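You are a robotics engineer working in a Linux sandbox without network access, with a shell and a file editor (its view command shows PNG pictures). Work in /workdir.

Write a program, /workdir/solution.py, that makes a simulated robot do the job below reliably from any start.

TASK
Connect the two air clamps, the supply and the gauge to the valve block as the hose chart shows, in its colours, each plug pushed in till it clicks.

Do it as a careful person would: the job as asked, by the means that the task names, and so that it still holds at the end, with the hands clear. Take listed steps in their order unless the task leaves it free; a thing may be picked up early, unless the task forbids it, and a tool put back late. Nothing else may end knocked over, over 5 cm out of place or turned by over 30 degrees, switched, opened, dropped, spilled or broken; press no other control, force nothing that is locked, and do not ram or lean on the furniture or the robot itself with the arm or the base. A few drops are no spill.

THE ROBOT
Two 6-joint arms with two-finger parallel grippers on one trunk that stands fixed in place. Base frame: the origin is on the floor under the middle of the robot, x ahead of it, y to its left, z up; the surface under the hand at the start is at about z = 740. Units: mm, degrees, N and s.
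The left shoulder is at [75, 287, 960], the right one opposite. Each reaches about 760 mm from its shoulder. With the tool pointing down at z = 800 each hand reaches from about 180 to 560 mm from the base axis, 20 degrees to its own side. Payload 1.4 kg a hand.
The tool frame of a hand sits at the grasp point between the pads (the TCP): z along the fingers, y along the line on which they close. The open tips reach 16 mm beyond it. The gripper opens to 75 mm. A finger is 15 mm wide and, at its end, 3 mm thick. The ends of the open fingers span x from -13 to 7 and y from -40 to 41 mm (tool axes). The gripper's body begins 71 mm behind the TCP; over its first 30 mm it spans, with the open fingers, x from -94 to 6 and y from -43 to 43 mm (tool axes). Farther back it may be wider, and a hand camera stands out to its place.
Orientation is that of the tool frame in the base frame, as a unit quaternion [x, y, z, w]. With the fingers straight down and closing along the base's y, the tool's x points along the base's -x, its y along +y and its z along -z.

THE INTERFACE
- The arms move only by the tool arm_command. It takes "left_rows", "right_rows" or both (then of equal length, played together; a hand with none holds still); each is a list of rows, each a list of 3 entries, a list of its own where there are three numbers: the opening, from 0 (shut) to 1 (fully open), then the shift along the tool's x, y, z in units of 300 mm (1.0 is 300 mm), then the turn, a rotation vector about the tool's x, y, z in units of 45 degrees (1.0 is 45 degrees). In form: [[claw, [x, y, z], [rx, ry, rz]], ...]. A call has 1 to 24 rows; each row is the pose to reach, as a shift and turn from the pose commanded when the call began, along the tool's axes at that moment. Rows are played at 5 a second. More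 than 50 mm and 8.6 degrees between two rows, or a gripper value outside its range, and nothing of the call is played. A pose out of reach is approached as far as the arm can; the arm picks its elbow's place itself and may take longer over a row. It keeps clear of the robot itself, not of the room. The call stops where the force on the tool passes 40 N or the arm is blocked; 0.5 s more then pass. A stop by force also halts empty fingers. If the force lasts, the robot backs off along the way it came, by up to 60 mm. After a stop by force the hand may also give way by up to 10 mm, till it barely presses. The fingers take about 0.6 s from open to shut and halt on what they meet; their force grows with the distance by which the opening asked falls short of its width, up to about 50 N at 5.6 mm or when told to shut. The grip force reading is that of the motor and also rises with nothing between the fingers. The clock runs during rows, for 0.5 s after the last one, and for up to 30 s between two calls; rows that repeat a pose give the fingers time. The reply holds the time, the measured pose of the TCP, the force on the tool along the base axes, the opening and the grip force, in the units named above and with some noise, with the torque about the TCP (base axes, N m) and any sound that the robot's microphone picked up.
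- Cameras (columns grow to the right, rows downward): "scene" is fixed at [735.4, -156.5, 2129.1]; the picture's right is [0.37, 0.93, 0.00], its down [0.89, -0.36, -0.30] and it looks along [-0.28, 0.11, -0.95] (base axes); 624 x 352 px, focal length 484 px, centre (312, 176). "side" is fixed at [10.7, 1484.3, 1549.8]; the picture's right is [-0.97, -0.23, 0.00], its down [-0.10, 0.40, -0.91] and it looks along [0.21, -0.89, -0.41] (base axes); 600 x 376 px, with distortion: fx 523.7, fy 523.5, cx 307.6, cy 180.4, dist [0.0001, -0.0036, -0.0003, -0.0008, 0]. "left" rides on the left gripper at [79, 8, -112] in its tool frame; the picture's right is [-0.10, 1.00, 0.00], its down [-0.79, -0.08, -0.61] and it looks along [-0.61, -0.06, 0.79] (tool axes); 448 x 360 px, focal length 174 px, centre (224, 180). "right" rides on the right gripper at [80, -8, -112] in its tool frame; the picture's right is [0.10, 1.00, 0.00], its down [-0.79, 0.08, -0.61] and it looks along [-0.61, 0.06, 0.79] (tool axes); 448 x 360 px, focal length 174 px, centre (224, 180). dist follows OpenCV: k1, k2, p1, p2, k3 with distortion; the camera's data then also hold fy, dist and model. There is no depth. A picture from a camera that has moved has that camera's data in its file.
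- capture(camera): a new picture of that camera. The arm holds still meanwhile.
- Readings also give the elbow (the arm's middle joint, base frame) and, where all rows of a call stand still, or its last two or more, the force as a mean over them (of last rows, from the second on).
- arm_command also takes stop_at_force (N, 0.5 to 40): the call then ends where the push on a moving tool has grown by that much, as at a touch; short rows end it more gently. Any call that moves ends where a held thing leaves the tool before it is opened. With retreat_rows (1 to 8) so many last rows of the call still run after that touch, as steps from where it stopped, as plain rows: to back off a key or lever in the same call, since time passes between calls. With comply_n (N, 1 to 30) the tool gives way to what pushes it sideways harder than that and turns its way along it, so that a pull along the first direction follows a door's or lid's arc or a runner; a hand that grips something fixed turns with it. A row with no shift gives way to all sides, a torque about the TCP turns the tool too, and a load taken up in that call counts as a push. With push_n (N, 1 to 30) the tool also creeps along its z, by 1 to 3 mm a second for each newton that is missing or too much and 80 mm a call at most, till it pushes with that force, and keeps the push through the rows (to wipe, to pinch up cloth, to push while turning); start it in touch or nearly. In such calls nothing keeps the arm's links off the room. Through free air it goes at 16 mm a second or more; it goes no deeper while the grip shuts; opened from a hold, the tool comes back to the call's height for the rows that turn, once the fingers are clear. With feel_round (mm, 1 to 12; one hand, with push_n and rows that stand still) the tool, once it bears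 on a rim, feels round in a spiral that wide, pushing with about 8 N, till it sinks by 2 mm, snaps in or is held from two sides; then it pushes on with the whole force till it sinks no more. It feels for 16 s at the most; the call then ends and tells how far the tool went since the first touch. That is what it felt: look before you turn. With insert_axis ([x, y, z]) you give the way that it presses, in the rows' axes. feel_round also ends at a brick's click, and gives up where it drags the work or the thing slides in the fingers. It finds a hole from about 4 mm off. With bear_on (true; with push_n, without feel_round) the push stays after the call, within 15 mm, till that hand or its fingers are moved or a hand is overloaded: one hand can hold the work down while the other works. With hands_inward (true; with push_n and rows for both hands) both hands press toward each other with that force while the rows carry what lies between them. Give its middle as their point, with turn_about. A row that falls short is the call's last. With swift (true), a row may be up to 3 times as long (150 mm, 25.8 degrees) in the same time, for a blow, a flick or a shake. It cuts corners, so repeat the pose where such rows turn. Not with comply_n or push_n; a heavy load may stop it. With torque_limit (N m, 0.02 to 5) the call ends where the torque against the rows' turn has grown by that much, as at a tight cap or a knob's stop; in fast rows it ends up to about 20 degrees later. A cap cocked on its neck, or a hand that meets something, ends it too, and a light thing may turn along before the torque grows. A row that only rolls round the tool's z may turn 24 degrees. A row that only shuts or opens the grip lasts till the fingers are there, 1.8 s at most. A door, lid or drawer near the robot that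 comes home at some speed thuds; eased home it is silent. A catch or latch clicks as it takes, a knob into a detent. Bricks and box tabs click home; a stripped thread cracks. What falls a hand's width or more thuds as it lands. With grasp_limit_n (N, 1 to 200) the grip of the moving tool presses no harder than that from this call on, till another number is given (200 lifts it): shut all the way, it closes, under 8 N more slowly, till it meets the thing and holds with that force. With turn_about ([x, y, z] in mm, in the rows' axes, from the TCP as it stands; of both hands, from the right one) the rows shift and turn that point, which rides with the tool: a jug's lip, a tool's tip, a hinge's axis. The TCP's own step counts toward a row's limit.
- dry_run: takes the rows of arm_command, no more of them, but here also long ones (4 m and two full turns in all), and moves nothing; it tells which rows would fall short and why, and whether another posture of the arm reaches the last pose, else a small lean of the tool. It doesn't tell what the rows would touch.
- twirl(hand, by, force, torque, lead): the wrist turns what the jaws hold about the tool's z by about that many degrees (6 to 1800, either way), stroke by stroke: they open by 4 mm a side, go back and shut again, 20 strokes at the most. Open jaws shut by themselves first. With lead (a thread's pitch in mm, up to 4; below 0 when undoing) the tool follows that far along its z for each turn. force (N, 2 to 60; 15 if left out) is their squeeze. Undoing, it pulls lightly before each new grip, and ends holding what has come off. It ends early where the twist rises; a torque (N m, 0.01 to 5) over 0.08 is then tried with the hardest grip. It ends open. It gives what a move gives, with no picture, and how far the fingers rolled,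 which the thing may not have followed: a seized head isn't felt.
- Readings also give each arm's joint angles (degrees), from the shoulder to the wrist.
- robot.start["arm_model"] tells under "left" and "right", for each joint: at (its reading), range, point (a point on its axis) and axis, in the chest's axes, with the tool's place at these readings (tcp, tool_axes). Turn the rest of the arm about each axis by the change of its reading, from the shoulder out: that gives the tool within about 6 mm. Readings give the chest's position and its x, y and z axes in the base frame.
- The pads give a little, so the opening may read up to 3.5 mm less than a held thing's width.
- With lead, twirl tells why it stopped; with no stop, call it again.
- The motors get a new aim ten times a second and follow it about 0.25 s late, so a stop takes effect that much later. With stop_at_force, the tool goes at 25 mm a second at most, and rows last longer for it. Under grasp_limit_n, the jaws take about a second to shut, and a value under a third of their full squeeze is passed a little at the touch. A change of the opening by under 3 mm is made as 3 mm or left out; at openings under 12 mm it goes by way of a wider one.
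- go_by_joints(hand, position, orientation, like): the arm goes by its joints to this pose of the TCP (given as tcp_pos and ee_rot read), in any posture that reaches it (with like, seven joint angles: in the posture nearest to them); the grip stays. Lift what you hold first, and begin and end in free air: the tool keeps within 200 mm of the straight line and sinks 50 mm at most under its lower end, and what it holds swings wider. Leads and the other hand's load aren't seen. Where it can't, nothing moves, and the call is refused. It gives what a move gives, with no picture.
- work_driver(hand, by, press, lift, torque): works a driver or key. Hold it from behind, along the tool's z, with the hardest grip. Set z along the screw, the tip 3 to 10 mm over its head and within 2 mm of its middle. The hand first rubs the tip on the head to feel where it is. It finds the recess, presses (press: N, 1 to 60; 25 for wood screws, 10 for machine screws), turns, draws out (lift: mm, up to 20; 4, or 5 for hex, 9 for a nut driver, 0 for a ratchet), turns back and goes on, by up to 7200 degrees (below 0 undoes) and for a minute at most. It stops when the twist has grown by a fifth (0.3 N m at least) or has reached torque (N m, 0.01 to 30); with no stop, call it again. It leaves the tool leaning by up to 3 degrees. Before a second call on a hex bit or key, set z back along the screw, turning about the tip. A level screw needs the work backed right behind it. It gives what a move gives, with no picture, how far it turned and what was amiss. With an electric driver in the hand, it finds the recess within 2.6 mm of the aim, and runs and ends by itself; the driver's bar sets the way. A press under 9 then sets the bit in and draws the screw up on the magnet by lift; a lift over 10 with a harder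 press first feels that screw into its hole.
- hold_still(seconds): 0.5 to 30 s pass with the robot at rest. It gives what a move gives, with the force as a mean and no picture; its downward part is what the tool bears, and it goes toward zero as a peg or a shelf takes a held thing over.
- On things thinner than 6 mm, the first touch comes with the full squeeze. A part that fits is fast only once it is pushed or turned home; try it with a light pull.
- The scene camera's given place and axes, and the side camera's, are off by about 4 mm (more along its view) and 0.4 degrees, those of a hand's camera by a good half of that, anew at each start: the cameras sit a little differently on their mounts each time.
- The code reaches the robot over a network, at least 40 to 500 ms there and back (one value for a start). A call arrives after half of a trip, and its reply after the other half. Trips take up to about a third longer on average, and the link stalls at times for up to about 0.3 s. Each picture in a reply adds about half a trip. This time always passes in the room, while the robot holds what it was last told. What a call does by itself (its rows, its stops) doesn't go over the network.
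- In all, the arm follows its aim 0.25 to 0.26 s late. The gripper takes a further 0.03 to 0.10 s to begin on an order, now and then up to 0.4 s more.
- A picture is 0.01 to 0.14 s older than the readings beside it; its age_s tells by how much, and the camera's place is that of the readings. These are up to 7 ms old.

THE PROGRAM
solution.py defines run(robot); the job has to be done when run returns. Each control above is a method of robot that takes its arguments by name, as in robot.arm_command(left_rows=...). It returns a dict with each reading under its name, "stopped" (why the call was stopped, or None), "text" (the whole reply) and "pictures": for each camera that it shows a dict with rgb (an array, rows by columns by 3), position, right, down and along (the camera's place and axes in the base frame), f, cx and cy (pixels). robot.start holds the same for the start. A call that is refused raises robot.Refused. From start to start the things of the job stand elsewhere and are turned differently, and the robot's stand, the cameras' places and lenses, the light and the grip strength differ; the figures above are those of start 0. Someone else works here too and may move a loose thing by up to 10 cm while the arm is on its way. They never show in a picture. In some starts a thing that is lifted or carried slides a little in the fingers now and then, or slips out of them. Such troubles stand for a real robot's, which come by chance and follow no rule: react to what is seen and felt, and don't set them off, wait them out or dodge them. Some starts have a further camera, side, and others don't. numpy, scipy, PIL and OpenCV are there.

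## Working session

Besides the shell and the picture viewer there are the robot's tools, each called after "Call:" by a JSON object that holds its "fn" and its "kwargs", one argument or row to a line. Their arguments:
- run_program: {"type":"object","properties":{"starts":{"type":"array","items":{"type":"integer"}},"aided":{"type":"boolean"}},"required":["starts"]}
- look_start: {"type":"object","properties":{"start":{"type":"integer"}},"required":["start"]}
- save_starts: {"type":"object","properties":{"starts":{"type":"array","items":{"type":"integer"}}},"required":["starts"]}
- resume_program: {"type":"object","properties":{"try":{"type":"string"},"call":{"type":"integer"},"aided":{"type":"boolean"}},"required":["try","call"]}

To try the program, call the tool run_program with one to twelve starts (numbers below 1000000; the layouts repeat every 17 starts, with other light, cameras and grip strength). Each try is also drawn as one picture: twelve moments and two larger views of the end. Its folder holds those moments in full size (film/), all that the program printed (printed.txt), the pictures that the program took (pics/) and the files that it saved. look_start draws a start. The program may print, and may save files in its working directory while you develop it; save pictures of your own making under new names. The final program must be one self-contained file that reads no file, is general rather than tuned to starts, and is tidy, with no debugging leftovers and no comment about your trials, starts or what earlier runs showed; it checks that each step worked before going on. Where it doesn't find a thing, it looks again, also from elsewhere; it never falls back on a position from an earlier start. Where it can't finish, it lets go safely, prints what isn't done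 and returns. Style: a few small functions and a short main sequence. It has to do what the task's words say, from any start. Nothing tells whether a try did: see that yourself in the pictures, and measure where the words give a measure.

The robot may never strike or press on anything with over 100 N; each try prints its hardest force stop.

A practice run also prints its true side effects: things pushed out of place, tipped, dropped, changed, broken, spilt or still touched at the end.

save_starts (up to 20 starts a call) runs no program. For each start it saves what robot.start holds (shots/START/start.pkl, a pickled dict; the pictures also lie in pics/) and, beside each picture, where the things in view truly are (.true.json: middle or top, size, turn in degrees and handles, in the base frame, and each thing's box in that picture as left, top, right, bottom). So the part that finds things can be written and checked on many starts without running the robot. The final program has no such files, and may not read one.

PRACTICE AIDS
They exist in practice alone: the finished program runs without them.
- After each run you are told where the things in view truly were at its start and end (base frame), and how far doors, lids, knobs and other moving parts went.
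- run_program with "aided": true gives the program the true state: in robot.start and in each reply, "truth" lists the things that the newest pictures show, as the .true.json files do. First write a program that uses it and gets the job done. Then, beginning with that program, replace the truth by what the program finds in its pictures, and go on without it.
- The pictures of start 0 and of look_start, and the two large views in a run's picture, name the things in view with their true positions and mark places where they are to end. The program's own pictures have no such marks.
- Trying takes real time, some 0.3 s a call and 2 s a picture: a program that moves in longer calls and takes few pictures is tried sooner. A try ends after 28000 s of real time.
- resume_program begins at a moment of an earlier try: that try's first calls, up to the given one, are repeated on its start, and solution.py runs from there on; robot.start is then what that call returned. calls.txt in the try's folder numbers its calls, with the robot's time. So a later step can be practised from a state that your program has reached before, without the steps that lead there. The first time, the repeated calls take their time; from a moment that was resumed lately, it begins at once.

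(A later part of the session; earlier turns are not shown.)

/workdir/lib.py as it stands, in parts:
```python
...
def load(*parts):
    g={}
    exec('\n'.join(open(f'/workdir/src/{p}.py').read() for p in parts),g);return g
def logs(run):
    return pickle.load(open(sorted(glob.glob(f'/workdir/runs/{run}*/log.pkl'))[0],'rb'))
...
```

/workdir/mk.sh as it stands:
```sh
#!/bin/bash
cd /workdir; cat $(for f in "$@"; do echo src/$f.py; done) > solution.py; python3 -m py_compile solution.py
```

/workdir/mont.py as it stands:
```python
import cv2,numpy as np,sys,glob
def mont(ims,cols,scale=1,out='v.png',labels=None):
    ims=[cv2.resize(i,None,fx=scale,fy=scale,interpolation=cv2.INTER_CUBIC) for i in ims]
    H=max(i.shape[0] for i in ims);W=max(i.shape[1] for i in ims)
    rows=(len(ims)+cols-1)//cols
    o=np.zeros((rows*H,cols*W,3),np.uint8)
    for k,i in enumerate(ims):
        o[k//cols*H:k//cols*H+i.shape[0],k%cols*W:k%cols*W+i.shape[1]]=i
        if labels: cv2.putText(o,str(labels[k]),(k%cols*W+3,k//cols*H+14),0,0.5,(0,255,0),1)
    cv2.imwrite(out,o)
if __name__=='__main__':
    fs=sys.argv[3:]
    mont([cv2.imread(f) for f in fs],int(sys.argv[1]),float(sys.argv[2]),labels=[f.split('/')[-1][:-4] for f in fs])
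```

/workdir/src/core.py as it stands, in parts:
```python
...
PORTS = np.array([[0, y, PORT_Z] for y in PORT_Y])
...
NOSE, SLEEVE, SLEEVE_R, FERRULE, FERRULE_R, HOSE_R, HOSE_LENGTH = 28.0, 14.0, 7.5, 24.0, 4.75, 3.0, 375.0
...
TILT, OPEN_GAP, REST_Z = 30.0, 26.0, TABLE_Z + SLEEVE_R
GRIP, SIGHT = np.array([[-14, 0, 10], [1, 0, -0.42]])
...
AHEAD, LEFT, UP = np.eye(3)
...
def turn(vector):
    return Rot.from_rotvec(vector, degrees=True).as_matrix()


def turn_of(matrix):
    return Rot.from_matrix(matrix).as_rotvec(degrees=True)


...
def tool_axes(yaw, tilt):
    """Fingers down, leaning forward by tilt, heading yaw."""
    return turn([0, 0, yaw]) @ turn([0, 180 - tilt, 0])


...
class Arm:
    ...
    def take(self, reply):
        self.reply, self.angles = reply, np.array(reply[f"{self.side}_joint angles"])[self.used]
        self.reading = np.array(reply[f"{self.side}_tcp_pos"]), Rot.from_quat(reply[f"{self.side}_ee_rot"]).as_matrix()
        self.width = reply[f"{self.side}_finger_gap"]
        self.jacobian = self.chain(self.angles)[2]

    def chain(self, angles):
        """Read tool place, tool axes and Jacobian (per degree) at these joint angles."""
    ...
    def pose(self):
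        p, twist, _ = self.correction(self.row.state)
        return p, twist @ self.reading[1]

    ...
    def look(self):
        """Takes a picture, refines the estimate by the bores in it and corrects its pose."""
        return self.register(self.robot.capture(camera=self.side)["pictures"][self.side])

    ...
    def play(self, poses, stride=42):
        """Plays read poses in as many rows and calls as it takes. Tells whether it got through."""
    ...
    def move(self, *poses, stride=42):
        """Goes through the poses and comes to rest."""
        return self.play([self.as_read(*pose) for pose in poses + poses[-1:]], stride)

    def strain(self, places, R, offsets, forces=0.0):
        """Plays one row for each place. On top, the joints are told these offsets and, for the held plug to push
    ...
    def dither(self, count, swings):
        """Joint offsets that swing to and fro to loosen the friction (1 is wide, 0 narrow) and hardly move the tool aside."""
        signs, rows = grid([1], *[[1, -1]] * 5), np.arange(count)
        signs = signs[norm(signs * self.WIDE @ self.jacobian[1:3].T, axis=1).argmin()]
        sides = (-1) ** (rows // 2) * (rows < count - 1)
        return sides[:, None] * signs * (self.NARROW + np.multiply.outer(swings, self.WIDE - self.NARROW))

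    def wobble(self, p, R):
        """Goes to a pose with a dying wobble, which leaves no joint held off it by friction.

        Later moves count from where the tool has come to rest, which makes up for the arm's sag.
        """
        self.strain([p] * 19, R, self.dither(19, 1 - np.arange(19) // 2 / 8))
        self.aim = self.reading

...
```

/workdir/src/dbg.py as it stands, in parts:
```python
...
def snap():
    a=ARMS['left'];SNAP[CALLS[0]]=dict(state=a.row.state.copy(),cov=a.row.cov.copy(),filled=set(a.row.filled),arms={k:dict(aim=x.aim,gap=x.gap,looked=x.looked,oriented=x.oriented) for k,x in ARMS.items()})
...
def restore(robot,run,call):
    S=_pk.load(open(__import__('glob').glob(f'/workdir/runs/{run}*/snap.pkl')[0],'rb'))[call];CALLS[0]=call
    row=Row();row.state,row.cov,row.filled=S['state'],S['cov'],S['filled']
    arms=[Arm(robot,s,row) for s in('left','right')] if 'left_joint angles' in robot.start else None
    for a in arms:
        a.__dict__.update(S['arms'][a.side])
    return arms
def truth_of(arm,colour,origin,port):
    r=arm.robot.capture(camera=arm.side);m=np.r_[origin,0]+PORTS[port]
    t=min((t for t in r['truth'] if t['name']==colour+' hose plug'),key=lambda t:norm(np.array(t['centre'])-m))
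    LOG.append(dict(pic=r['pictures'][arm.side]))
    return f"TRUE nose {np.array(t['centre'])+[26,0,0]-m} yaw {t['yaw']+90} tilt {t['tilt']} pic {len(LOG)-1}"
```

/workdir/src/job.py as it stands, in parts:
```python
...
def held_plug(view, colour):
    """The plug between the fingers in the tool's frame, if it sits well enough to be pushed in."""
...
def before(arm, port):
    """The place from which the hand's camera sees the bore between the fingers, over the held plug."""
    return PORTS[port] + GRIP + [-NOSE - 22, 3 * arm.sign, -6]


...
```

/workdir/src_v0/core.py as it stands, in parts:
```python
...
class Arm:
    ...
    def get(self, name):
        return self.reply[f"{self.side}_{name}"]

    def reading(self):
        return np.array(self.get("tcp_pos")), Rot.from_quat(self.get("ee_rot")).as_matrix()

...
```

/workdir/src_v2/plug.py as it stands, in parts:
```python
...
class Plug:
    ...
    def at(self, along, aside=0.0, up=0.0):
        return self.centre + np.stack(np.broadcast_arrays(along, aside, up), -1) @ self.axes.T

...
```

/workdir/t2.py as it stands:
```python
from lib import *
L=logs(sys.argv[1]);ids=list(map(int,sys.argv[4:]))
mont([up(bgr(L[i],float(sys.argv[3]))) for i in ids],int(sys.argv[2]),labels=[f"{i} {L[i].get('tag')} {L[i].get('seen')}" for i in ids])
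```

View /workdir/v0.png

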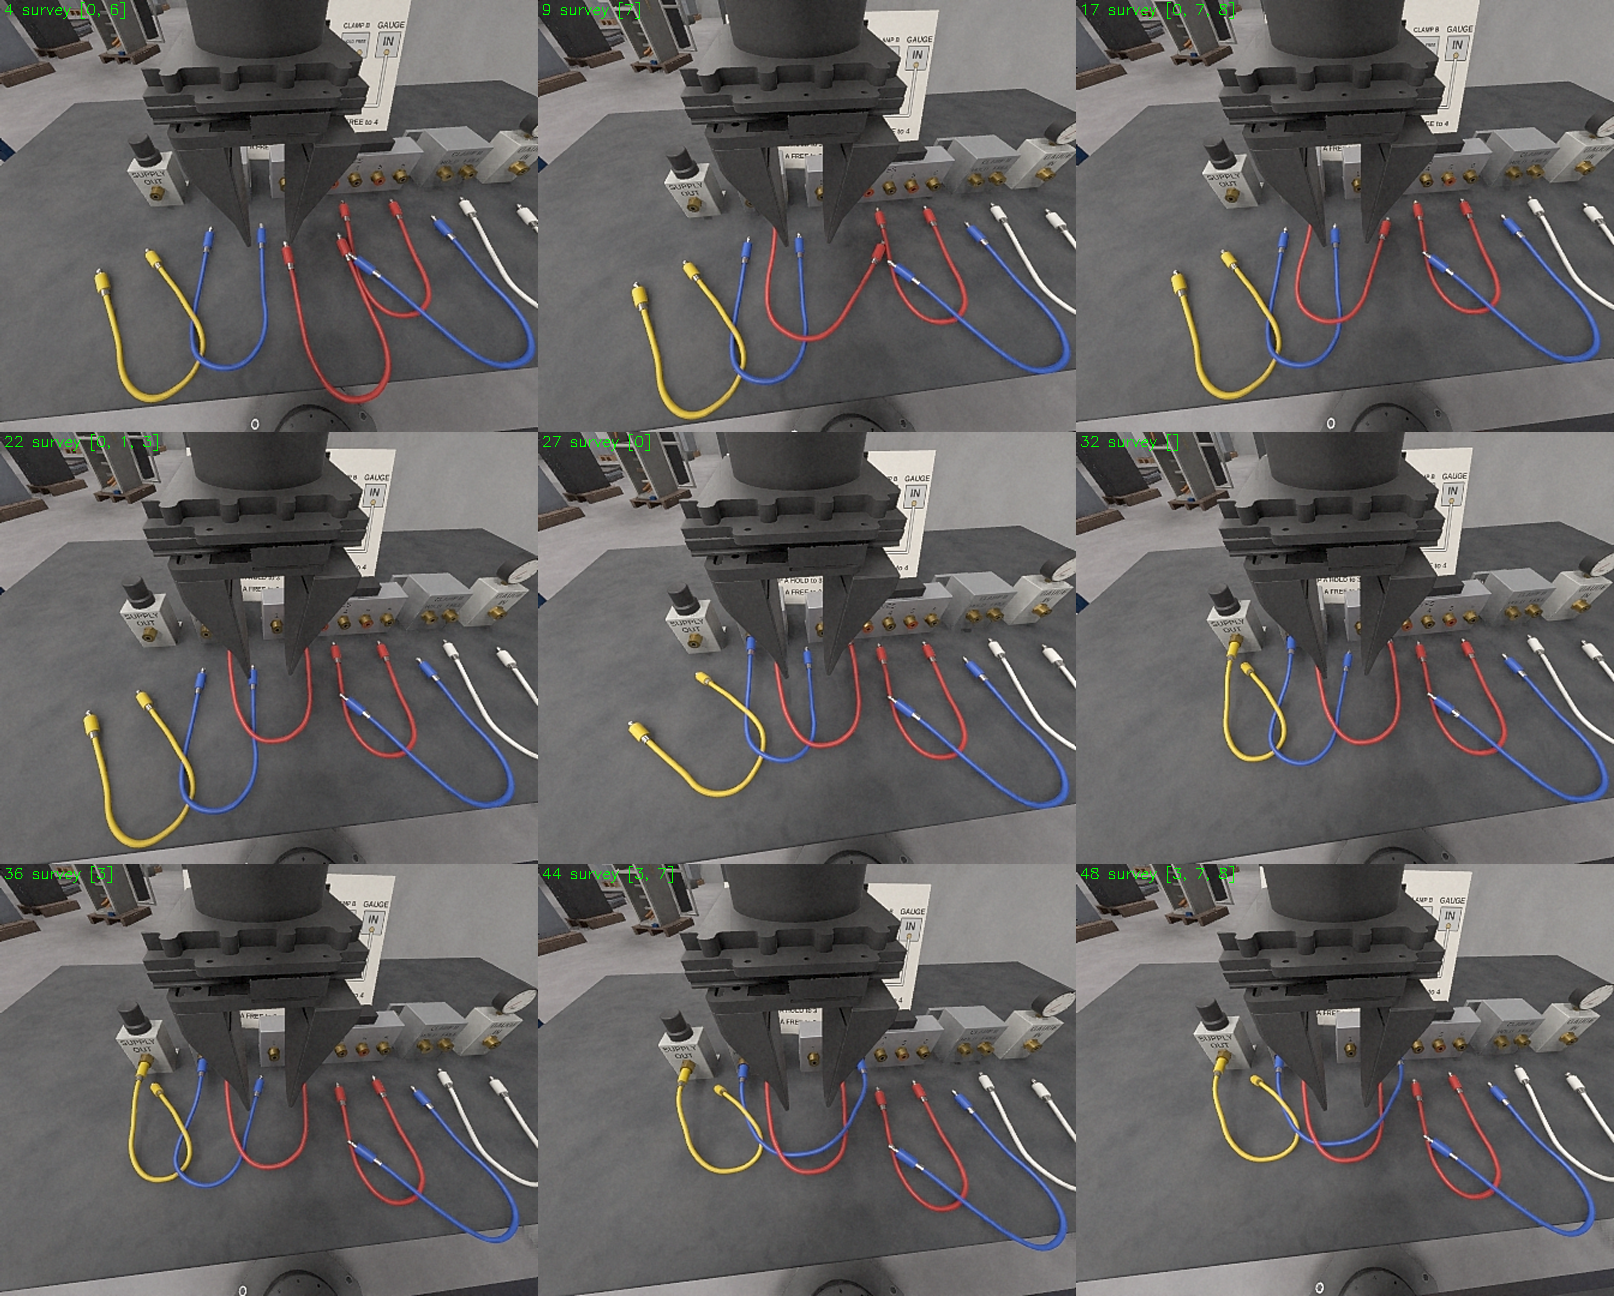

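```bash
cd /workdir; python3 t2.py 042 3 1.4 92 93 94 95 99 103; python3 - <<'E'
from lib import *
L=logs('042')
for k in (27,32,44,95,99):
    print(k,[ (t['name'],t['centre'],t.get('yaw'),t.get('tilt')) for t in L[k]['truth'] if 'yellow' in t['name']])
print(L[95]['truth'][0])
E
for f in src/e5.py src/e6.py src/e8.py src/e9.py src/e10.py; do echo "## $f"; cat $f; done
```

```text
27 [('yellow clamp hose', [320.0, 234.0, 755.0], None, None), ('yellow hose plug', [351.0, 357.0, 748.0], -40.0, 90), ('yellow hose plug', [435.0, 280.0, 751.0], -38.0, 73)]
32 [('yellow clamp hose', [363.0, 253.0, 762.0], None, None), ('yellow hose plug', [474.0, 295.0, 784.0], -90.0, 92), ('yellow hose plug', [455.0, 280.0, 751.0], -47.0, 73)]
44 [('yellow clamp hose', [372.0, 223.0, 764.0], None, None), ('yellow hose plug', [474.0, 295.0, 785.0], -89.0, 91), ('yellow hose plug', [460.0, 239.0, 754.0], -43.0, 62)]
95 [('yellow clamp hose', [372.0, 223.0, 764.0], None, None), ('yellow hose plug', [474.0, 295.0, 785.0], -89.0, 91), ('yellow hose plug', [460.0, 239.0, 754.0], -43.0, 62)]
99 [('yellow clamp hose', [372.0, 223.0, 764.0], None, None), ('yellow hose plug', [474.0, 295.0, 785.0], -89.0, 91), ('yellow hose plug', [459.0, 239.0, 755.0], -42.0, 63)]
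{'name': 'yellow clamp hose', 'centre': [372.0, 223.0, 764.0], 'corners': [[443.0, 226.0, 766.0], [450.0, 294.0, 784.0], [315.0, 213.0, 743.0], [342.0, 156.0, 759.0]], 'top_z': 784.0}
## src/e5.py

def main(robot):
    row=Row();row.state[:3]=[490,0,0]
    arms=[Arm(robot,s,row) for s in('right','left')]
    for a in arms: a.move((np.array([-90,a.sign*200,830.]),tool_axes(0,30)))
    for a in arms: a.move((np.array([-80,a.sign*200,800.]),tool_axes(0,30)))
    J={a.side:a.jacobian.copy() for a in arms}
    def go(seq):
        k={}
        for a in arms:
            R=a.aim[1];k[a.side+'_rows']=[[a.gap/75,list(R.T@(J[a.side]@q)[:3]/300),list(R.T@(J[a.side]@q)[3:]/45)] for q in seq]
        r=robot.arm_command(**k)
        for a in arms: a.take(r)
        return np.array([np.r_[a.reading[0]-a.aim[0],turn_of(a.reading[1]@a.aim[1].T)] for a in arms])
    def q(e): return np.array([np.linalg.solve(J[a.side],x) for a,x in zip(arms,e)])
    PL=Arm.PLAY
    np.set_printoptions(precision=2)
    up=go([PL*s for s in(1.5,3,3,2.5,2,1.5,1,.5,0,0)]);dn=go([-PL*s for s in(1.5,3,3,2.5,2,1.5,1,.5,0,0)])
    print('play',q(up-dn)/2);c=(up+dn)/2;print('centre',c[:,:3],q(c))
    np.set_printoptions(precision=1)
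    rng=np.random.default_rng(0)
    def dying(A,n,h,end=0):
        return [PL*A*(-1)**k*(1-(1-end)*k/n) for k in range(n) for _ in range(h)]+[PL*0]
    V={'1.8x10':dying(1.8,10,1),'2.6x10':dying(2.6,10,1),'2.6x18':dying(2.6,18,1),'2.4x18e.3':dying(2.4,18,1,.3),'1.6x9h2e.4':dying(1.6,9,2,.4)}
    for name,seq in V.items():
        E=[]
        for rep in range(2):
            s=rng.choice([-1,1],6)*abs(PL)*2
            for sg in(1,-1): E.append(go([sg*s*.5,sg*s,sg*s,0*s]+seq)-c)
        E=np.array(E)
        print(name,'mean',E.mean(0)[:,:3].ravel(),'sd',E.std(0)[:,:3].ravel(),'qsd',np.array([q(e) for e in E]).std(0).max(0)/abs(PL))
## src/e6.py

def tru(arm,port,O=np.array([485,49.5,0])):
    r=arm.robot.capture(camera=arm.side)
    c=min((np.array(t['centre'])-O-PORTS[port]+[26,0,0] for t in r['truth'] if 'plug' in t['name']),key=norm)
    t=min((t for t in r['truth'] if 'plug' in t['name']),key=lambda t:norm(np.array(t['centre'])-O-PORTS[port]+[26,0,0]))
    return c,t['yaw']+90,t['tilt']
def main(robot):
    arm=restore(robot,'026_start1',32)[1];port=2;TAG[0]='x'
    level=tool_axes(0,TILT);hover=PORTS[port]+GRIP+[-NOSE-22,3*arm.sign,-6]
    aim=arm.settle(hover,level,1.5);arm.aim=arm.reading
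    held=held_plug(arm,'red');TAG[0]='insert'
    mouth,R=offer(held,PORTS[port]);ray=np.array([1,0,-.42])
    for off in [(0,0),(1.5,0),(-1.5,0),(0,1.5),(0,-1.5),(2.5,0),(-2.5,0),(0,2.5),(0,-2.5)]:
        P('OFF',off);m=mouth+np.r_[0,off]
        aim=arm.settle(m-6*ray,R,0.8)+6*ray
        P('     true',*tru(arm,port))
        adv=np.linspace(-5,11,24)
        arm.strain([aim+[a,0,-.42*min(a,2)] for a in adv],R,1.25*np.tile([1,1,-1,-1],6)*np.r_[np.ones(23),0],np.clip((adv-5)*.5,0,3))
        P('     true',*tru(arm,port))
        arm.strain([aim+[a,0,0] for a in np.linspace(6,-12,8)],R,1.25*np.tile([1,1,-1,-1],2))
## src/e8.py

def tru(arm,port,O=np.array([485,49.5,0])):
    r=arm.robot.capture(camera=arm.side)
    c=min((np.array(t['centre'])-O-PORTS[port]+[26,0,0] for t in r['truth'] if 'plug' in t['name']),key=norm)
    t=min((t for t in r['truth'] if 'plug' in t['name']),key=lambda t:norm(np.array(t['centre'])-O-PORTS[port]+[26,0,0]))
    return c,t['yaw']+90,t['tilt']
def main(robot):
    arm=restore(robot,'026_start1',32)[1];port=2;TAG[0]='x'
    level=tool_axes(0,TILT);hover=PORTS[port]+GRIP+[-NOSE-22,3*arm.sign,-6]
    aim=arm.settle(hover,level,1.5);arm.aim=arm.reading
    held=held_plug(arm,'red');TAG[0]='insert'
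    mouth,R=offer(held,PORTS[port]);ray=np.array([1,0,-.42])
    aim=arm.settle(mouth-6*ray,R,0.8)+6*ray
    P('     true',*tru(arm,port))
    adv=np.linspace(-5,11,24)
    arm.strain([aim+[a,0,-.42*min(a,2)] for a in adv],R,.6,np.clip((adv-5)*.5,0,3))
    P('     true',*tru(arm,port))
    aim=aim+[0,0,-.8]
    for F in (10,14,17,20,23,26,29,32):
        f=F*np.interp(np.arange(23),[-1,7,13,21],[0,1,1,0])
        arm.strain([aim+[12,0,0]]*23,R,.6,f)
        P('     true',*tru(arm,port))
## src/e9.py
RAY=np.array([1,0,-0.42])
def touch(arm,mouth,R):
    advance=np.r_[-12,-9,np.linspace(-6,9,10)]
    arm.strain(mouth+np.outer(advance,RAY),R,arm.dither(12,.6),0)
    return (arm.pose()[0]-mouth)[0]
def scrub(arm,spot,R,amp=12,light=2,sw=.4):
    k=np.arange(24)
    y=amp*np.interp(k,[0,3,17,19],[0,1,1,0])*(-1)**((k+1)//2);z=np.interp(k,[0,3,18,20],[-1,-4,4,0])
    arm.strain(spot+np.c_[0*k,y,z],R,arm.dither(24,sw),np.interp(k,[0,18,22],[light,light,8]))
def main(robot):
    arms=restore(robot,'031_start1',42);arm=arms[0];TAG[0]='insert'
    global P
    PP=P;P=lambda *a:None
    for port in (0,2,4,6):
        goal=before(arm,port);p,R=arm.pose();level=tool_axes(0,TILT)
        if port:
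            arm.move((p-[30,0,0],level),(np.r_[goal[0]-25,p[1],830],level),(np.r_[goal[0]-25,goal[1],830],level),(goal,level),stride=20)
        held = held_plug(sight(arm, port), 'yellow');mouth, R = offer(held, PORTS[port])
        PP(port,'held',level@held.centre,turn_of(level@held.axes))
        for off in ((0,0),(2.5,0),(0,2.5),(-2.5,0),(0,-2.5)):
            m=mouth+np.r_[0,off]
            rim=touch(arm,m,R);d0=arm.pose()[0]-mouth
            scrub(arm,m+rim*RAY,R)
            d=arm.pose()[0]-mouth;PP('  ',off,d0,d,'IN' if 3<d[0]-rim<10 else '--')
            arm.strain([m+rim*RAY]*5,R,arm.dither(5,.6),[3,-2,-7,-7,-3] if 3<d[0]-rim<10 else [3,0,-1,-1,-1])
## src/e10.py
def main(robot):
    row=Row();a=Arm(robot,'left',row);b=Arm(robot,'right',row)
    park(b)
    a.play([(np.array([400,200,850.]),tool_axes(0,20))]*2)
    first=True
    for z in (757,800):
      for tilt in (30,15,0):
        for yaw in (-35,0,35):
            out=[]
            for y in (-100,0,80,160,240,320,420):
                p,R=a.aim;S=tool_axes(yaw,tilt);xs=np.arange(420,185,-10)
                rows=[[.3,list(R.T@(np.array([x,y,z])-p)/300),list(turn_of(R.T@S)/45)] for x in xs]
                r=robot._r.dry_run(left_rows=rows)
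                if first: print(r);first=False
                m=re.search(r'row (\d+): ([^;]*)',r['text'])
                out.append(f'{xs[int(m.group(1))-1]}{"b" if "body" in m.group(2) else "j" if "joint" in m.group(2) else "?"}' if m else '-')
                if m: EV.append(m.group(2))
            print(z,tilt,yaw,out)
    print(set(EV))
```

View /workdir/v.png

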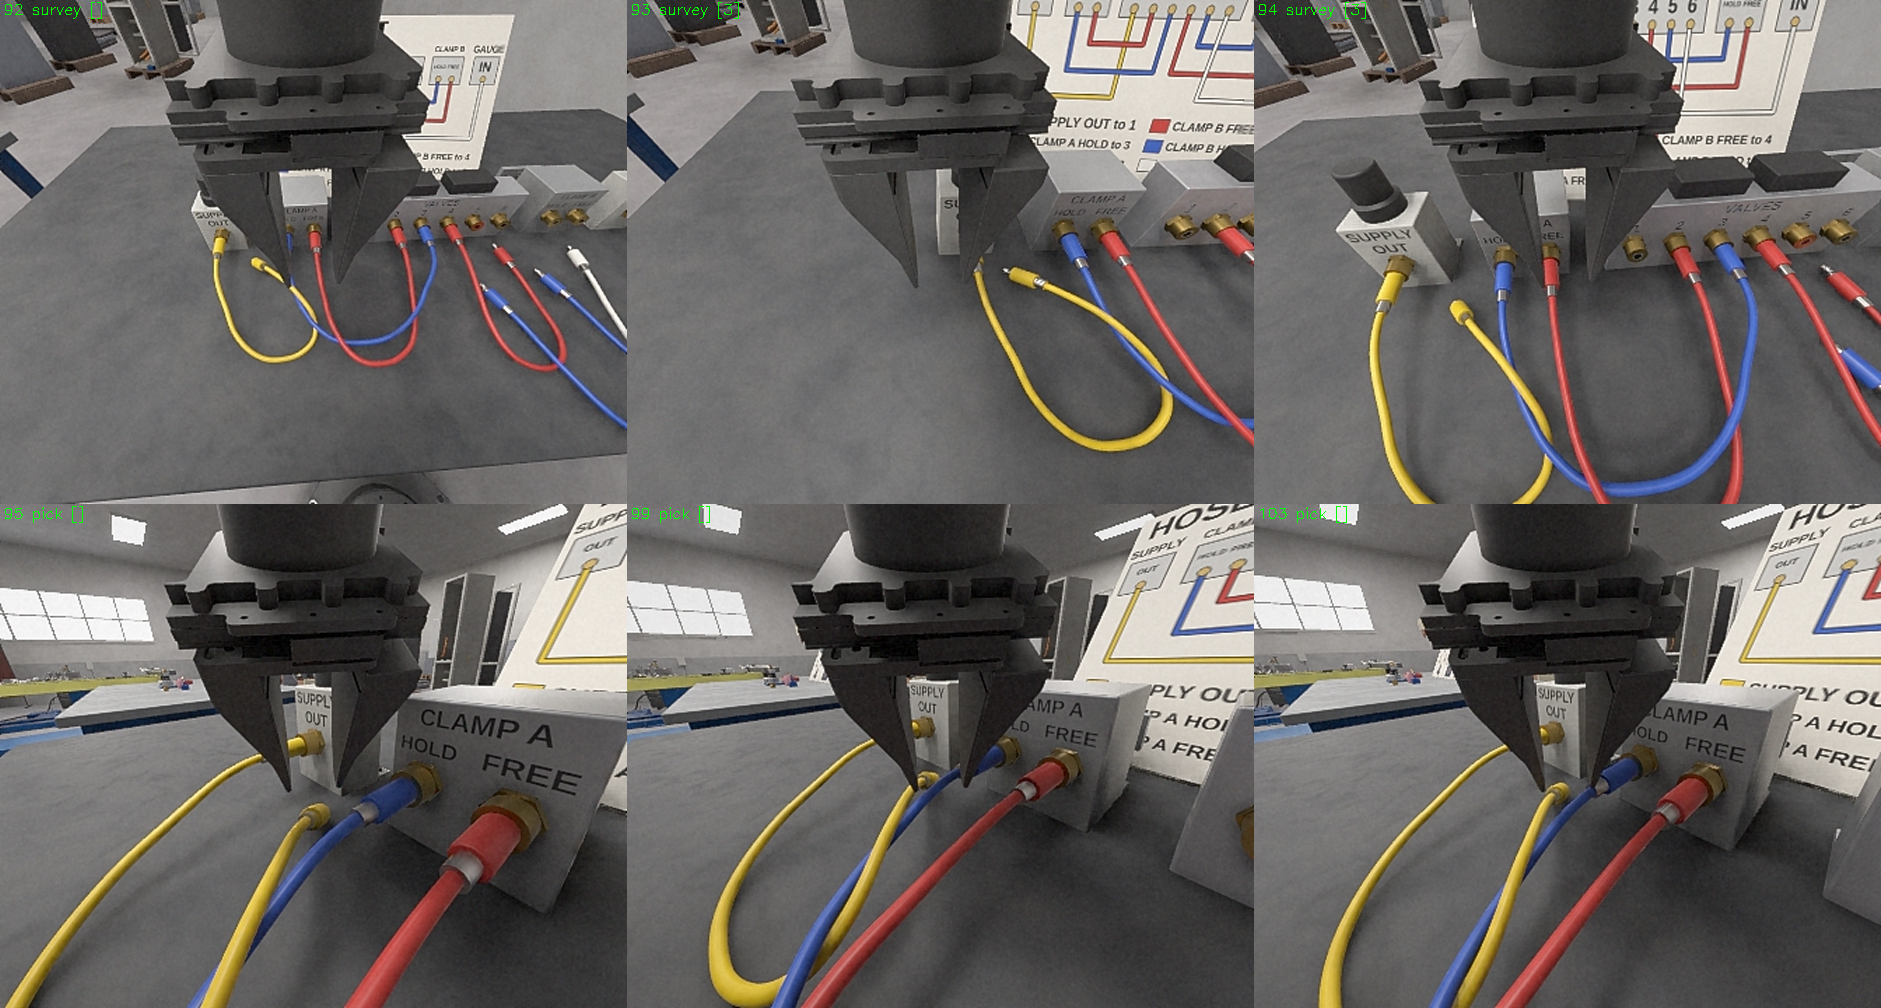

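```bash
cd /workdir; cp -r src src_v3; grep -n "PLAY" src_v1/core.py src_v0/core.py | head -5; python3 - <<'E'
import json,glob
t=json.load(open(glob.glob('shots/0/pics/*scene*.true.json')[0]))
for x in (t if isinstance(t,list) else t.get('things',t)):
    if 'hose' not in x['name']: print({k:v for k,v in x.items() if k!='box'})
E
cat > src/e11.py <<'E'
PLAY=np.array([0.4,1.3,1.0,0.9,0.85,0.6])
def nudge(arm,offsets):
    tcp,axes,_=arm.chain(arm.angles);p,R=arm.aim
    return arm.play([(p+q-tcp,T@axes.T@R) for q,T,_ in (arm.chain(arm.angles+o) for o in offsets)],49)
def creep(arm,tip,goal,n=3,first=False):
    p,R=arm.pose();J=arm.jacobian
    lever=np.radians(np.cross(J[3:].T,arm.reading[1]@tip)).T
    back=turn(-arm.row.state[2]*UP)
    dq=np.r_[np.linalg.solve((back@(J[:3]+lever))[:,:3],goal-p-R@tip),0,0,0]
    s=np.sign(dq)
    if first: take=s*PLAY
    else:
        s=np.where(abs(dq)>0.04,s,arm.sides);take=(s-arm.sides)*PLAY
        take[0]+=0.35*(s[0]-arm.sides[0])/2
    arm.sides=s;a0=arm.angles
    nudge(arm,[take+dq*k/n for k in list(range(1,n+1))+[n]])
    p,R=arm.pose()
    return f'{p+R@tip-goal} dq {dq[:3]} s{s[:3].astype(int)}'
def main(robot):
    arms=restore(robot,'042',23);arm=arms[0];TAG[0]='insert'
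    global P
    PP=P;P=lambda *a:None
    level=tool_axes(0,TILT);rng=np.random.default_rng(0);O=np.array([486,-51.])
    for port in (2,0,4,6,7):
        goal=before(arm,port);p,R=arm.pose()
        arm.move((np.r_[goal[0]-35,p[1:]],level),(np.r_[goal[0]-35,p[1],830],level),(np.r_[goal[0]-35,goal[1],830],level),stride=20)
        for rep in range(4):
            arm.wobble(goal-12*SIGHT,level)
            a=creep(arm,np.zeros(3),goal,first=True)
            view=arm.look();held=held_plug(view,'red')
            if held is None: PP('none');continue
            tip=held.at(NOSE);m=PORTS[port]
            b=creep(arm,tip,m-9*SIGHT)
            c=creep(arm,tip,m-2*SIGHT)
            d=creep(arm,tip,m+8*SIGHT,4)
            p,R=arm.pose();t=truth_of(arm,'red',O,port)
            PP(port,'held',level@held.centre,turn_of(level@held.axes),view.ports);PP('   ',a);PP('   ',b);PP('   ',c);PP('    touch',p+R@tip-m,t)
            f=np.array([1,2,4,7,10,10,10,5,2,1.]);sw=arm.dither(10,.4);sw[:2]=0
            arm.strain([p+4*AHEAD]*10,R,sw,f)
            q,S=arm.pose();went=q-p;IN=(q+S@tip-m)[0]>10
            PP('    push',q+S@tip-m,'IN' if IN else '--')
            arm.strain([q]*5+[q-[8,0,0],q-[16,0,0],q-[24,0,0]],R,arm.dither(8,.6),[0,-3,-7,-7,-3,0,0,0] if IN else [0,0,-1,-1,-1,0,0,0])
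E
./mk.sh core plug plan job dbg e11; grep -n "^2[0-5] " runs/042_start0/calls.txt | cut -c1-100; python3 -c "
import pickle;print(sorted(pickle.load(open('/workdir/runs/042_start0/snap.pkl','rb')))[:12])"
```

```text
src_v0/core.py:146:    JOINT_PLAY = np.array([0.35, 1.1, 0.95, 0.85, 0.75, 0.6])
src_v0/core.py:251:        swing = self.jacobian() @ (self.JOINT_PLAY * [1, 1, -1, 1, 1, 1]) * 1.8
20:20 25.9 s arm_command
21:21 26.0 s capture
22:22 29.9 s arm_command
23:23 31.2 s arm_command
24:24 34.0 s arm_command
25:25 38.4 s arm_command
[9, 18, 23, 24, 30, 32, 41, 46, 47, 75, 76, 78]
```

Call:
{"fn": "resume_program", "kwargs": {
  "try": "042_start0",
  "call": 23,
  "aided": true
}}

```text
start 0: the program ran to its end; ended at 367 s after 185 calls; force stops 0; side effects: wj hose red a is still touched; picture: runs/043_start0/film.png
truly, at the start (base frame, mm): yellow clamp hose middle [273.0, 256.0, 746.0]; yellow hose plug middle [349.0, 355.0, 747.0], turned -57.0 degrees; yellow hose plug middle [382.0, 288.0, 748.0], turned -49.0 degrees; blue clamp hose middle [298.0, 161.0, 746.0]; blue hose plug middle [411.0, 202.0, 747.0], turned -94.0 degrees; blue hose plug middle [410.0, 111.0, 747.0], turned -92.0 degrees; red clamp hose middle [260.0, 15.0, 744.0]; red hose plug middle [369.0, 70.0, 747.0], turned -86.0 degrees; red hose plug middle [376.0, -23.0, 747.0], turned -86.0 degrees; red clamp hose middle [337.0, -84.0, 744.0]; red hose plug middle [452.0, -49.0, 747.0], turned -97.0 degrees; red hose plug middle [447.0, -144.0, 747.0], turned -97.0 degrees; blue clamp hose middle [269.0, -164.0, 746.0]; blue hose plug middle [339.0, -40.0, 755.0], turned -50.0 degrees; blue hose plug middle [399.0, -206.0, 747.0], turned -83.0 degrees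; white clamp hose middle [314.0, -301.0, 744.0]
truly, at the end (base frame, mm): yellow clamp hose middle [297.0, 283.0, 746.0]; yellow hose plug middle [361.0, 379.0, 748.0], turned -60.0 degrees; yellow hose plug middle [416.0, 319.0, 748.0], turned -51.0 degrees; blue clamp hose middle [315.0, 195.0, 746.0]; blue hose plug middle [433.0, 191.0, 748.0], turned -115.0 degrees; blue hose plug middle [406.0, 115.0, 748.0], turned -109.0 degrees; red clamp hose middle [327.0, -65.0, 771.0]; red hose plug middle [445.0, -109.0, 771.0], turned -87.0 degrees; red hose plug middle [419.0, -8.0, 748.0], turned 108.0 degrees; red clamp hose middle [335.0, -96.0, 744.0]; red hose plug middle [449.0, -48.0, 748.0], turned -88.0 degrees; red hose plug middle [447.0, -144.0, 748.0], turned -91.0 degrees; blue clamp hose middle [266.0, -179.0, 746.0]; blue hose plug middle [334.0, -63.0, 750.0], turned -52.0 degrees; blue hose plug middle [399.0, -205.0, 748.0], turned -80.0 degrees; white clamp hose middle [314.0, -301.0, 744.0]
.5] dq [-1.1  1.7 -2.2] s[-1  1 -1]
[151]     [ 0.9 -2.6 -0.2] dq [-0.4  0.4 -1.8] s[-1  1 -1]
[151]     [-0.0  2.1 -0.5] dq [-0.6  0.8 -0.9] s[-1  1 -1]
[151]     touch [ 6.9 -1.8 -2.1] TRUE nose [ 1.0 -1.0 -2.3] yaw 2.0 tilt 94 pic 27
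[152]     push [10.5 -0.9 -0.4] IN
[160] 6 held [ 19.2  -0.4 -11.6] [-0.0 -3.3 -1.0] [2, 3, 4, 5, 6, 8, 9, 10]
[160]     [ 0.6 -1.4  3.9] dq [-0.9  2.0 -2.3] s[-1  1 -1]
[160]     [ 2.1 -2.0  1.2] dq [-0.5  0.1 -1.1] s[-1  1 -1]
[160]     [ 0.1 -0.2  0.3] dq [-0.5  1.0 -0.8] s[-1  1 -1]
[160]     touch [ 6.3 -0.7 -3.7] TRUE nose [ 0.0  0.0 -4.3] yaw 2.0 tilt 95 pic 29
[161]     push [10.7 -0.8 -0.7] IN
[169] 6 held [ 18.3  -0.1 -11.4] [ 0.0 -2.2 -1.7] [2, 3, 4, 6, 8, 9, 10]
[169]     [-2.0  0.7 -1.5] dq [-1.0  2.4 -2.0] s[-1  1 -1]
[169]     [ 1.0 -1.5  0.6] dq [-0.6 -0.3 -1.5] s[-1 -1 -1]
[169]     [ 0.4  1.1  1.2] dq [-0.6  1.1 -1.1] s[-1  1 -1]
[169]     touch [ 7.0 -1.0 -3.0] TRUE nose [ 1.0  0.0 -3.3] yaw 3.0 tilt 95 pic 31
[170]     push [10.2 -0.8 -1.5] IN
[179] 7 held [ 18.5   0.0 -11.6] [-0.0 -2.0 -1.2] [3, 4, 5, 6, 7, 9, 10]
[179]     [ 0.4 -3.3  1.8] dq [-0.9  1.9 -2.6] s[-1  1 -1]
[179]     [ 0.2  2.0 -2.3] dq [-0.6 -0.3 -0.8] s[-1 -1 -1]
[179]     [-2.1  0.2  3.3] dq [-0.4  1.1 -1.8] s[-1  1 -1]
[179]     touch [ 7.4 -0.6 -3.1] TRUE nose [ 2.0  0.0 -3.3] yaw 3.0 tilt 95 pic 33
[180]     push [10.5 -1.0 -1.0] IN
[188] 7 held [ 19.5   0.2 -12.1] [ 0.0 -2.6 -1.0] [3, 4, 5, 6, 7, 9, 10]
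[188]     [ 1.7 -3.5  1.9] dq [-1.0  2.1 -2.5] s[-1  1 -1]
[188]     [ 0.4  1.0 -2.6] dq [-0.5 -0.6 -0.4] s[-1 -1 -1]
[188]     [-2.8  1.0  1.7] dq [-0.5  1.0 -1.5] s[-1  1 -1]
[188]     touch [ 8.1 -1.1 -1.6] TRUE nose [ 2.0 -1.0 -2.3] yaw 2.0 tilt 95 pic 35
[189]     push [11.3 -0.6 -1.1] IN
[197] 7 held [ 18.9   0.2 -11.9] [ 0.0 -2.3 -1.1] [3, 4, 5, 6, 7, 9, 10]
[197]     [ 1.0 -1.6  4.0] dq [-1.1  1.8 -2.2] s[-1  1 -1]
[197]     [ 0.5 -2.9 -0.7] dq [-0.5  0.1 -1.1] s[-1  1 -1]
[197]     [ 0.3  1.2 -1.6] dq [-0.7  0.7 -0.8] s[-1  1 -1]
[197]     touch [ 5.8  1.1 -3.1] TRUE nose [ 0.0  1.0 -3.3] yaw 3.0 tilt 94 pic 37
[198]     push [10.9 -0.1 -1.1] IN
[206] 7 held [ 18.5  -0.2 -11.6] [-0.0 -1.9 -1.5] [3, 4, 5, 6, 7, 9, 10]
[206]     [ 0.8 -1.2  1.7] dq [-1.0  1.9 -2.5] s[-1  1 -1]
[206]     [ 0.5 -1.5  1.7] dq [-0.5 -0.2 -1.1] s[-1 -1 -1]
[206]     [-2.1  3.5 -1.3] dq [-0.6  1.3 -1.3] s[-1  1 -1]
[206]     touch [ 7.6 -1.5 -1.8] TRUE nose [ 2.0 -1.0 -2.3] yaw 3.0 tilt 94 pic 39
[207]     push [10.9 -0.7 -0.7] IN
FILLED [] cpu 10
```

```bash
cd /workdir; ls shots/0 shots/0/pics; head -c 1500 shots/0/pics/*scene*.true.json
```

```text
shots/0:
pics
start.pkl

shots/0/pics:
000_left.json
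000_left.png
000_left.true.json
000_right.json
000_right.png
000_right.true.json
000_scene.json
000_scene.png
000_scene.true.json
000_side.json
000_side.png
000_side.true.json
{"time_s": 0.0, "things": [{"name": "yellow clamp hose", "centre": [273.0, 256.0, 746.0], "corners": [[363.0, 272.0, 750.0], [328.0, 342.0, 747.0], [209.0, 254.0, 743.0], [246.0, 193.0, 745.0]], "top_z": 751.0, "box": [353, 112, 409, 153]}, {"name": "yellow hose plug", "centre": [349.0, 355.0, 747.0], "size": [15.0, 15.0, 52.0], "yaw": -57.0, "tilt": 90, "foot_top_z": [740.0, 755.0], "box": [408, 134, 423, 145]}, {"name": "yellow hose plug", "centre": [382.0, 288.0, 748.0], "size": [15.0, 15.0, 52.0], "yaw": -49.0, "tilt": 86, "foot_top_z": [738.0, 758.0], "box": [392, 151, 409, 161]}, {"name": "blue clamp hose", "centre": [298.0, 161.0, 746.0], "corners": [[386.0, 112.0, 747.0], [387.0, 203.0, 747.0], [241.0, 195.0, 751.0], [239.0, 130.0, 748.0]], "top_z": 751.0, "box": [332, 125, 376, 178]}, {"name": "blue hose plug", "centre": [411.0, 202.0, 747.0], "size": [15.0, 15.0, 52.0], "yaw": -94.0, "tilt": 90, "foot_top_z": [740.0, 755.0], "box": [374, 167, 383, 184]}, {"name": "blue hose plug", "centre": [410.0, 111.0, 747.0], "size": [15.0, 15.0, 52.0], "yaw": -92.0, "tilt": 90, "foot_top_z": [739.0, 756.0], "box": [346, 178, 355, 194]}, {"name": "red clamp hose", "centre": [260.0, 15.0, 744.0], "corners": [[352.0, -25.0, 747.0], [345.0, 69.0, 747.0], [199.0, 44.0, 743.0], [204.0, -21.0, 743.0]], "top_z": 747.0, "box": [283, 132, 330, 184]}, {"name": "red hose plug", "centre": [369.0, 70.0, 747.0], "size": [15.0, 15.0, 52.0], "yaw": -86.0, "tilt": 90, "foot_top_z": [740.0, 755.0
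```

```bash
cd /workdir; grep -v "^\S*  *\[" runs/043_start0/printed.txt | cut -c1-100 | awk '/held/{printf "\n%s %s %s %s %s %s %s %s %s %s|",$2,$4,$5,$6,$7,$8,$9,$10,$11,$12} /touch/{$1="";printf "%s",$0} /push/{$1="";printf "%s",$0}'; echo; grep "dq" runs/043_start0/printed.txt | head -36 | cut -c1-80; python3 - <<'E'
import json
t=json.load(open('/workdir/shots/0/pics/000_scene.true.json'))
for x in t['things']:
    if 'hose' not in x['name'] or 'chart' in x['name']: print({k:v for k,v in x.items() if k!='box'})
print([k for k in t])
E
```

```text
2 [ 18.3 -0.0 -11.8] [ 0.0 0.4 -0.1] [0,| touch [ 6.6 -0.2 -2.8] TRUE nose [ 2.0 0.0 -1.3] yaw 2.0 tilt 92 pic 1 push [ 9.9 -0.3 -1.5] --
2 [ 18.0 0.3 -11.9] [-0.0 -0.6 -0.3] [0, 1,| touch [ 6.6 -0.1 -1.7] TRUE nose [ 2.0 0.0 -1.3] yaw 2.0 tilt 92 pic 3 push [ 9.1 -0.5 -0.6] --
2 [ 18.3 0.1 -11.8] [ 0.0 -0.9 -0.1] [0,| touch [ 4.7 1.0 -3.3] TRUE nose [ 0.0 1.0 -3.3] yaw 2.0 tilt 93 pic 5 push [ 9.5 0.0 -1.3] --
2 [ 18.7 -0.4 -11.9] [-0.0 -1.3 -0.2] [0, 2,| touch [ 7.0 -0.3 -1.9] TRUE nose [ 2.0 0.0 -1.3] yaw 1.0 tilt 93 pic 7 push [ 9.7 -0.2 -1.2] --
0 [ 19.6 0.3 -12.6] [-0.0 -1.1 0.5] [0, 1,| touch [ 6.9 -2.7 -2.9] TRUE nose [ 2.0 0.0 -2.3] yaw -1.0 tilt 93 pic 9 push [10.0 -1.8 -1.5] --
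0 [ 19.4 0.0 -12.0] [-0.0 -1.9 0.3] [0, 1,| touch [ 4.9 -2.3 -3.5] TRUE nose [ 1.0 1.0 -3.3] yaw -1.0 tilt 93 pic 11 push [ 9.3 -1.2 -1.0] --
0 [ 19.8 0.1 -12.4] [ 0.0 -1.9 -0.1] [0,| touch [ 4.7 -0.0 -5.4] TRUE nose [-1.0 1.0 -5.3] yaw 0.0 tilt 93 pic 13 push [ 5.6 0.9 -5.9] --
0 [ 18.7 0.2 -11.9] [-0.0 -1.7 0.0] [0, 1,| touch [ 4.7 -2.8 -3.1] TRUE nose [ 1.0 1.0 -3.3] yaw -1.0 tilt 93 pic 15 push [ 9.0 -2.6 -1.7] --
4 [ 18.9 -0.2 -11.5] [ 0.0 -1.4 0.2] [1,| touch [ 5.7 -1.6 -3.9] TRUE nose [ 0.0 -2.0 -3.3] yaw 2.0 tilt 94 pic 17 push [ 9.8 -0.1 -1.6] --
4 [ 18.2 0.1 -11.7] [ 0.0 -2.0 -0.7] [1,| touch [ 6.6 -0.6 -3.3] TRUE nose [ 1.0 -1.0 -3.3] yaw 2.0 tilt 94 pic 19 push [10.1 -0.5 -1.6] IN
4 [ 19.3 -0.0 -12.0] [ 0.0 -2.8 -1.0] [1,| touch [ 8.4 -0.9 -1.9] TRUE nose [ 2.0 -1.0 -2.3] yaw 2.0 tilt 94 pic 21 push [11.2 -0.5 -1.5] IN
4 [ 19.1 -0.3 -12.0] [-0.0 -3.3 -0.8] [1, 2,| touch [ 7.7 -0.7 -2.7] TRUE nose [ 2.0 -1.0 -3.3] yaw 2.0 tilt 95 pic 23 push [10.4 -0.7 -1.3] IN
6 [ 18.3 0.0 -11.7] [-0.0 -2.0 -1.4] [2, 3,| touch [ 7.8 -0.5 -2.4] TRUE nose [ 2.0 0.0 -2.3] yaw 3.0 tilt 94 pic 25 push [10.2 -0.6 -1.4] IN
6 [ 18.5 0.0 -11.5] [ 0.0 -2.8 -1.5] [2,| touch [ 6.9 -1.8 -2.1] TRUE nose [ 1.0 -1.0 -2.3] yaw 2.0 tilt 94 pic 27 push [10.5 -0.9 -0.4] IN
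6 [ 19.2 -0.4 -11.6] [-0.0 -3.3 -1.0] [2, 3,| touch [ 6.3 -0.7 -3.7] TRUE nose [ 0.0 0.0 -4.3] yaw 2.0 tilt 95 pic 29 push [10.7 -0.8 -0.7] IN
6 [ 18.3 -0.1 -11.4] [ 0.0 -2.2 -1.7] [2,| touch [ 7.0 -1.0 -3.0] TRUE nose [ 1.0 0.0 -3.3] yaw 3.0 tilt 95 pic 31 push [10.2 -0.8 -1.5] IN
7 [ 18.5 0.0 -11.6] [-0.0 -2.0 -1.2] [3, 4,| touch [ 7.4 -0.6 -3.1] TRUE nose [ 2.0 0.0 -3.3] yaw 3.0 tilt 95 pic 33 push [10.5 -1.0 -1.0] IN
7 [ 19.5 0.2 -12.1] [ 0.0 -2.6 -1.0] [3,| touch [ 8.1 -1.1 -1.6] TRUE nose [ 2.0 -1.0 -2.3] yaw 2.0 tilt 95 pic 35 push [11.3 -0.6 -1.1] IN
7 [ 18.9 0.2 -11.9] [ 0.0 -2.3 -1.1] [3,| touch [ 5.8 1.1 -3.1] TRUE nose [ 0.0 1.0 -3.3] yaw 3.0 tilt 94 pic 37 push [10.9 -0.1 -1.1] IN
7 [ 18.5 -0.2 -11.6] [-0.0 -1.9 -1.5] [3, 4,| touch [ 7.6 -1.5 -1.8] TRUE nose [ 2.0 -1.0 -2.3] yaw 3.0 tilt 94 pic 39 push [10.9 -0.7 -0.7] IN
[31]     [ 1.6 -0.4 -1.1] dq [-1.1  2.6 -2.8] s[-1  1 -1]
[31]     [-1.7 -0.0  1.5] dq [-0.2 -1.2 -0.6] s[-1 -1 -1]
[31]     [-0.3  0.5 -1.2] dq [-0.5  2.1 -2.0] s[-1  1 -1]
[40]     [ 2.0 -2.1  1.1] dq [-0.7  2.4 -2.6] s[-1  1 -1]
[40]     [-1.5  0.0  2.2] dq [-0.3 -0.9 -0.6] s[-1 -1 -1]
[40]     [-2.6  1.8 -4.0] dq [-0.5  2.2 -2.0] s[-1  1 -1]
[49]     [ 0.9 -0.8 -0.8] dq [-1.0  3.3 -3.1] s[-1  1 -1]
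[49]     [ 1.7 -0.0  1.4] dq [-0.1 -1.2 -0.7] s[-1 -1 -1]
[49]     [ 1.4 -1.5  0.8] dq [-0.3  1.6 -1.3] s[-1  1 -1]
[58]     [-2.4  0.6 -0.8] dq [-0.5  2.2 -1.8] s[-1  1 -1]
[58]     [ 1.3 -1.7  2.0] dq [-0.2 -0.7 -1.3] s[-1 -1 -1]
[58]     [-0.8  1.0 -1.3] dq [-0.5  1.7 -1.3] s[-1  1 -1]
[68]     [ 0.4  0.8 -1.1] dq [-0.0  3.7 -3.7] s[-1  1 -1]
[68]     [ 1.1 -4.5  2.9] dq [ 0.8 -1.5 -0.4] s[ 1 -1 -1]
[68]     [-0.1  2.4 -2.1] dq [-0.6  2.2 -1.6] s[-1  1 -1]
[77]     [ 0.5  0.7 -0.8] dq [-0.2  3.0 -2.5] s[-1  1 -1]
[77]     [ 3.2 -1.8  3.7] dq [ 0.6 -1.3 -0.5] s[ 1 -1 -1]
[77]     [-3.8  2.0 -2.8] dq [-0.3  2.0 -1.3] s[-1  1 -1]
[86]     [ 0.4 -1.0 -2.1] dq [ 0.0  3.5 -3.1] s[ 1  1 -1]
[86]     [ 4.1  0.8  6.0] dq [ 0.5 -2.0 -0.0] s[ 1 -1 -1]
[86]     [-2.9  0.6 -4.6] dq [ 0.1  2.3 -1.3] s[ 1  1 -1]
[95]     [-0.6  1.2 -2.5] dq [-0.1  3.1 -2.7] s[-1  1 -1]
[95]     [ 2.3 -1.6  3.5] dq [ 0.4 -1.5 -0.6] s[ 1 -1 -1]
[95]     [-2.7  1.5 -3.8] dq [-0.2  2.1 -1.5] s[-1  1 -1]
[105]     [ 0.4 -1.2  1.8] dq [-0.8  1.9 -2.8] s[-1  1 -1]
[105]     [-0.2 -0.7 -2.0] dq [-0.5 -0.8 -0.8] s[-1 -1 -1]
[105]     [ 0.1  2.0  2.7] dq [-0.6  1.0 -1.2] s[-1  1 -1]
[114]     [ 0.3 -1.0 -0.6] dq [-1.0  2.5 -2.1] s[-1  1 -1]
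[114]     [ 0.9 -0.2 -1.1] dq [-0.4 -0.7 -0.8] s[-1 -1 -1]
[114]     [-1.7  1.3  1.3] dq [-0.5  1.0 -1.2] s[-1  1 -1]
[123]     [ 1.1 -2.2  0.3] dq [-1.0  2.0 -2.4] s[-1  1 -1]
[123]     [-1.3  2.2 -1.5] dq [-0.4 -0.9 -0.5] s[-1 -1 -1]
[123]     [ 1.0  1.0  0.5] dq [-0.5  1.4 -1.8] s[-1  1 -1]
[132]     [-0.4 -0.8  0.7] dq [-0.8  2.0 -2.1] s[-1  1 -1]
[132]     [-1.5  0.4 -1.8] dq [-0.5 -0.3 -1.0] s[-1 -1 -1]
[132]     [ 1.8 -2.5  3.1] dq [-0.6  1.2 -1.6] s[-1  1 -1]
['time_s', 'things']
```

```bash
cd /workdir
python3 - <<'E'
import json,cv2,numpy as np
from mont import mont
ims=[]
for s in range(17):
    c=json.load(open(f'shots/{s}/pics/000_scene.json'));im=cv2.imread(f'shots/{s}/pics/000_scene.png')
    c=c.get('camera',c)
    P=np.array(c['position']);A=np.array([c['right'],c['down'],c['along']]).T
    xs,ys=np.meshgrid(np.arange(680,150,-2.),np.arange(520,-520,-2.),indexing='ij')
    L=(np.stack([xs,ys,0*xs+745],-1)-P)@A
    u=(L[...,0]/L[...,2]*c['f']+c['cx']).astype('f');v=(L[...,1]/L[...,2]*c['f']+c['cy']).astype('f')
    ims.append(cv2.remap(im,u,v,cv2.INTER_CUBIC))
mont(ims,3,labels=range(17))
E
```

```text
(no output)
```

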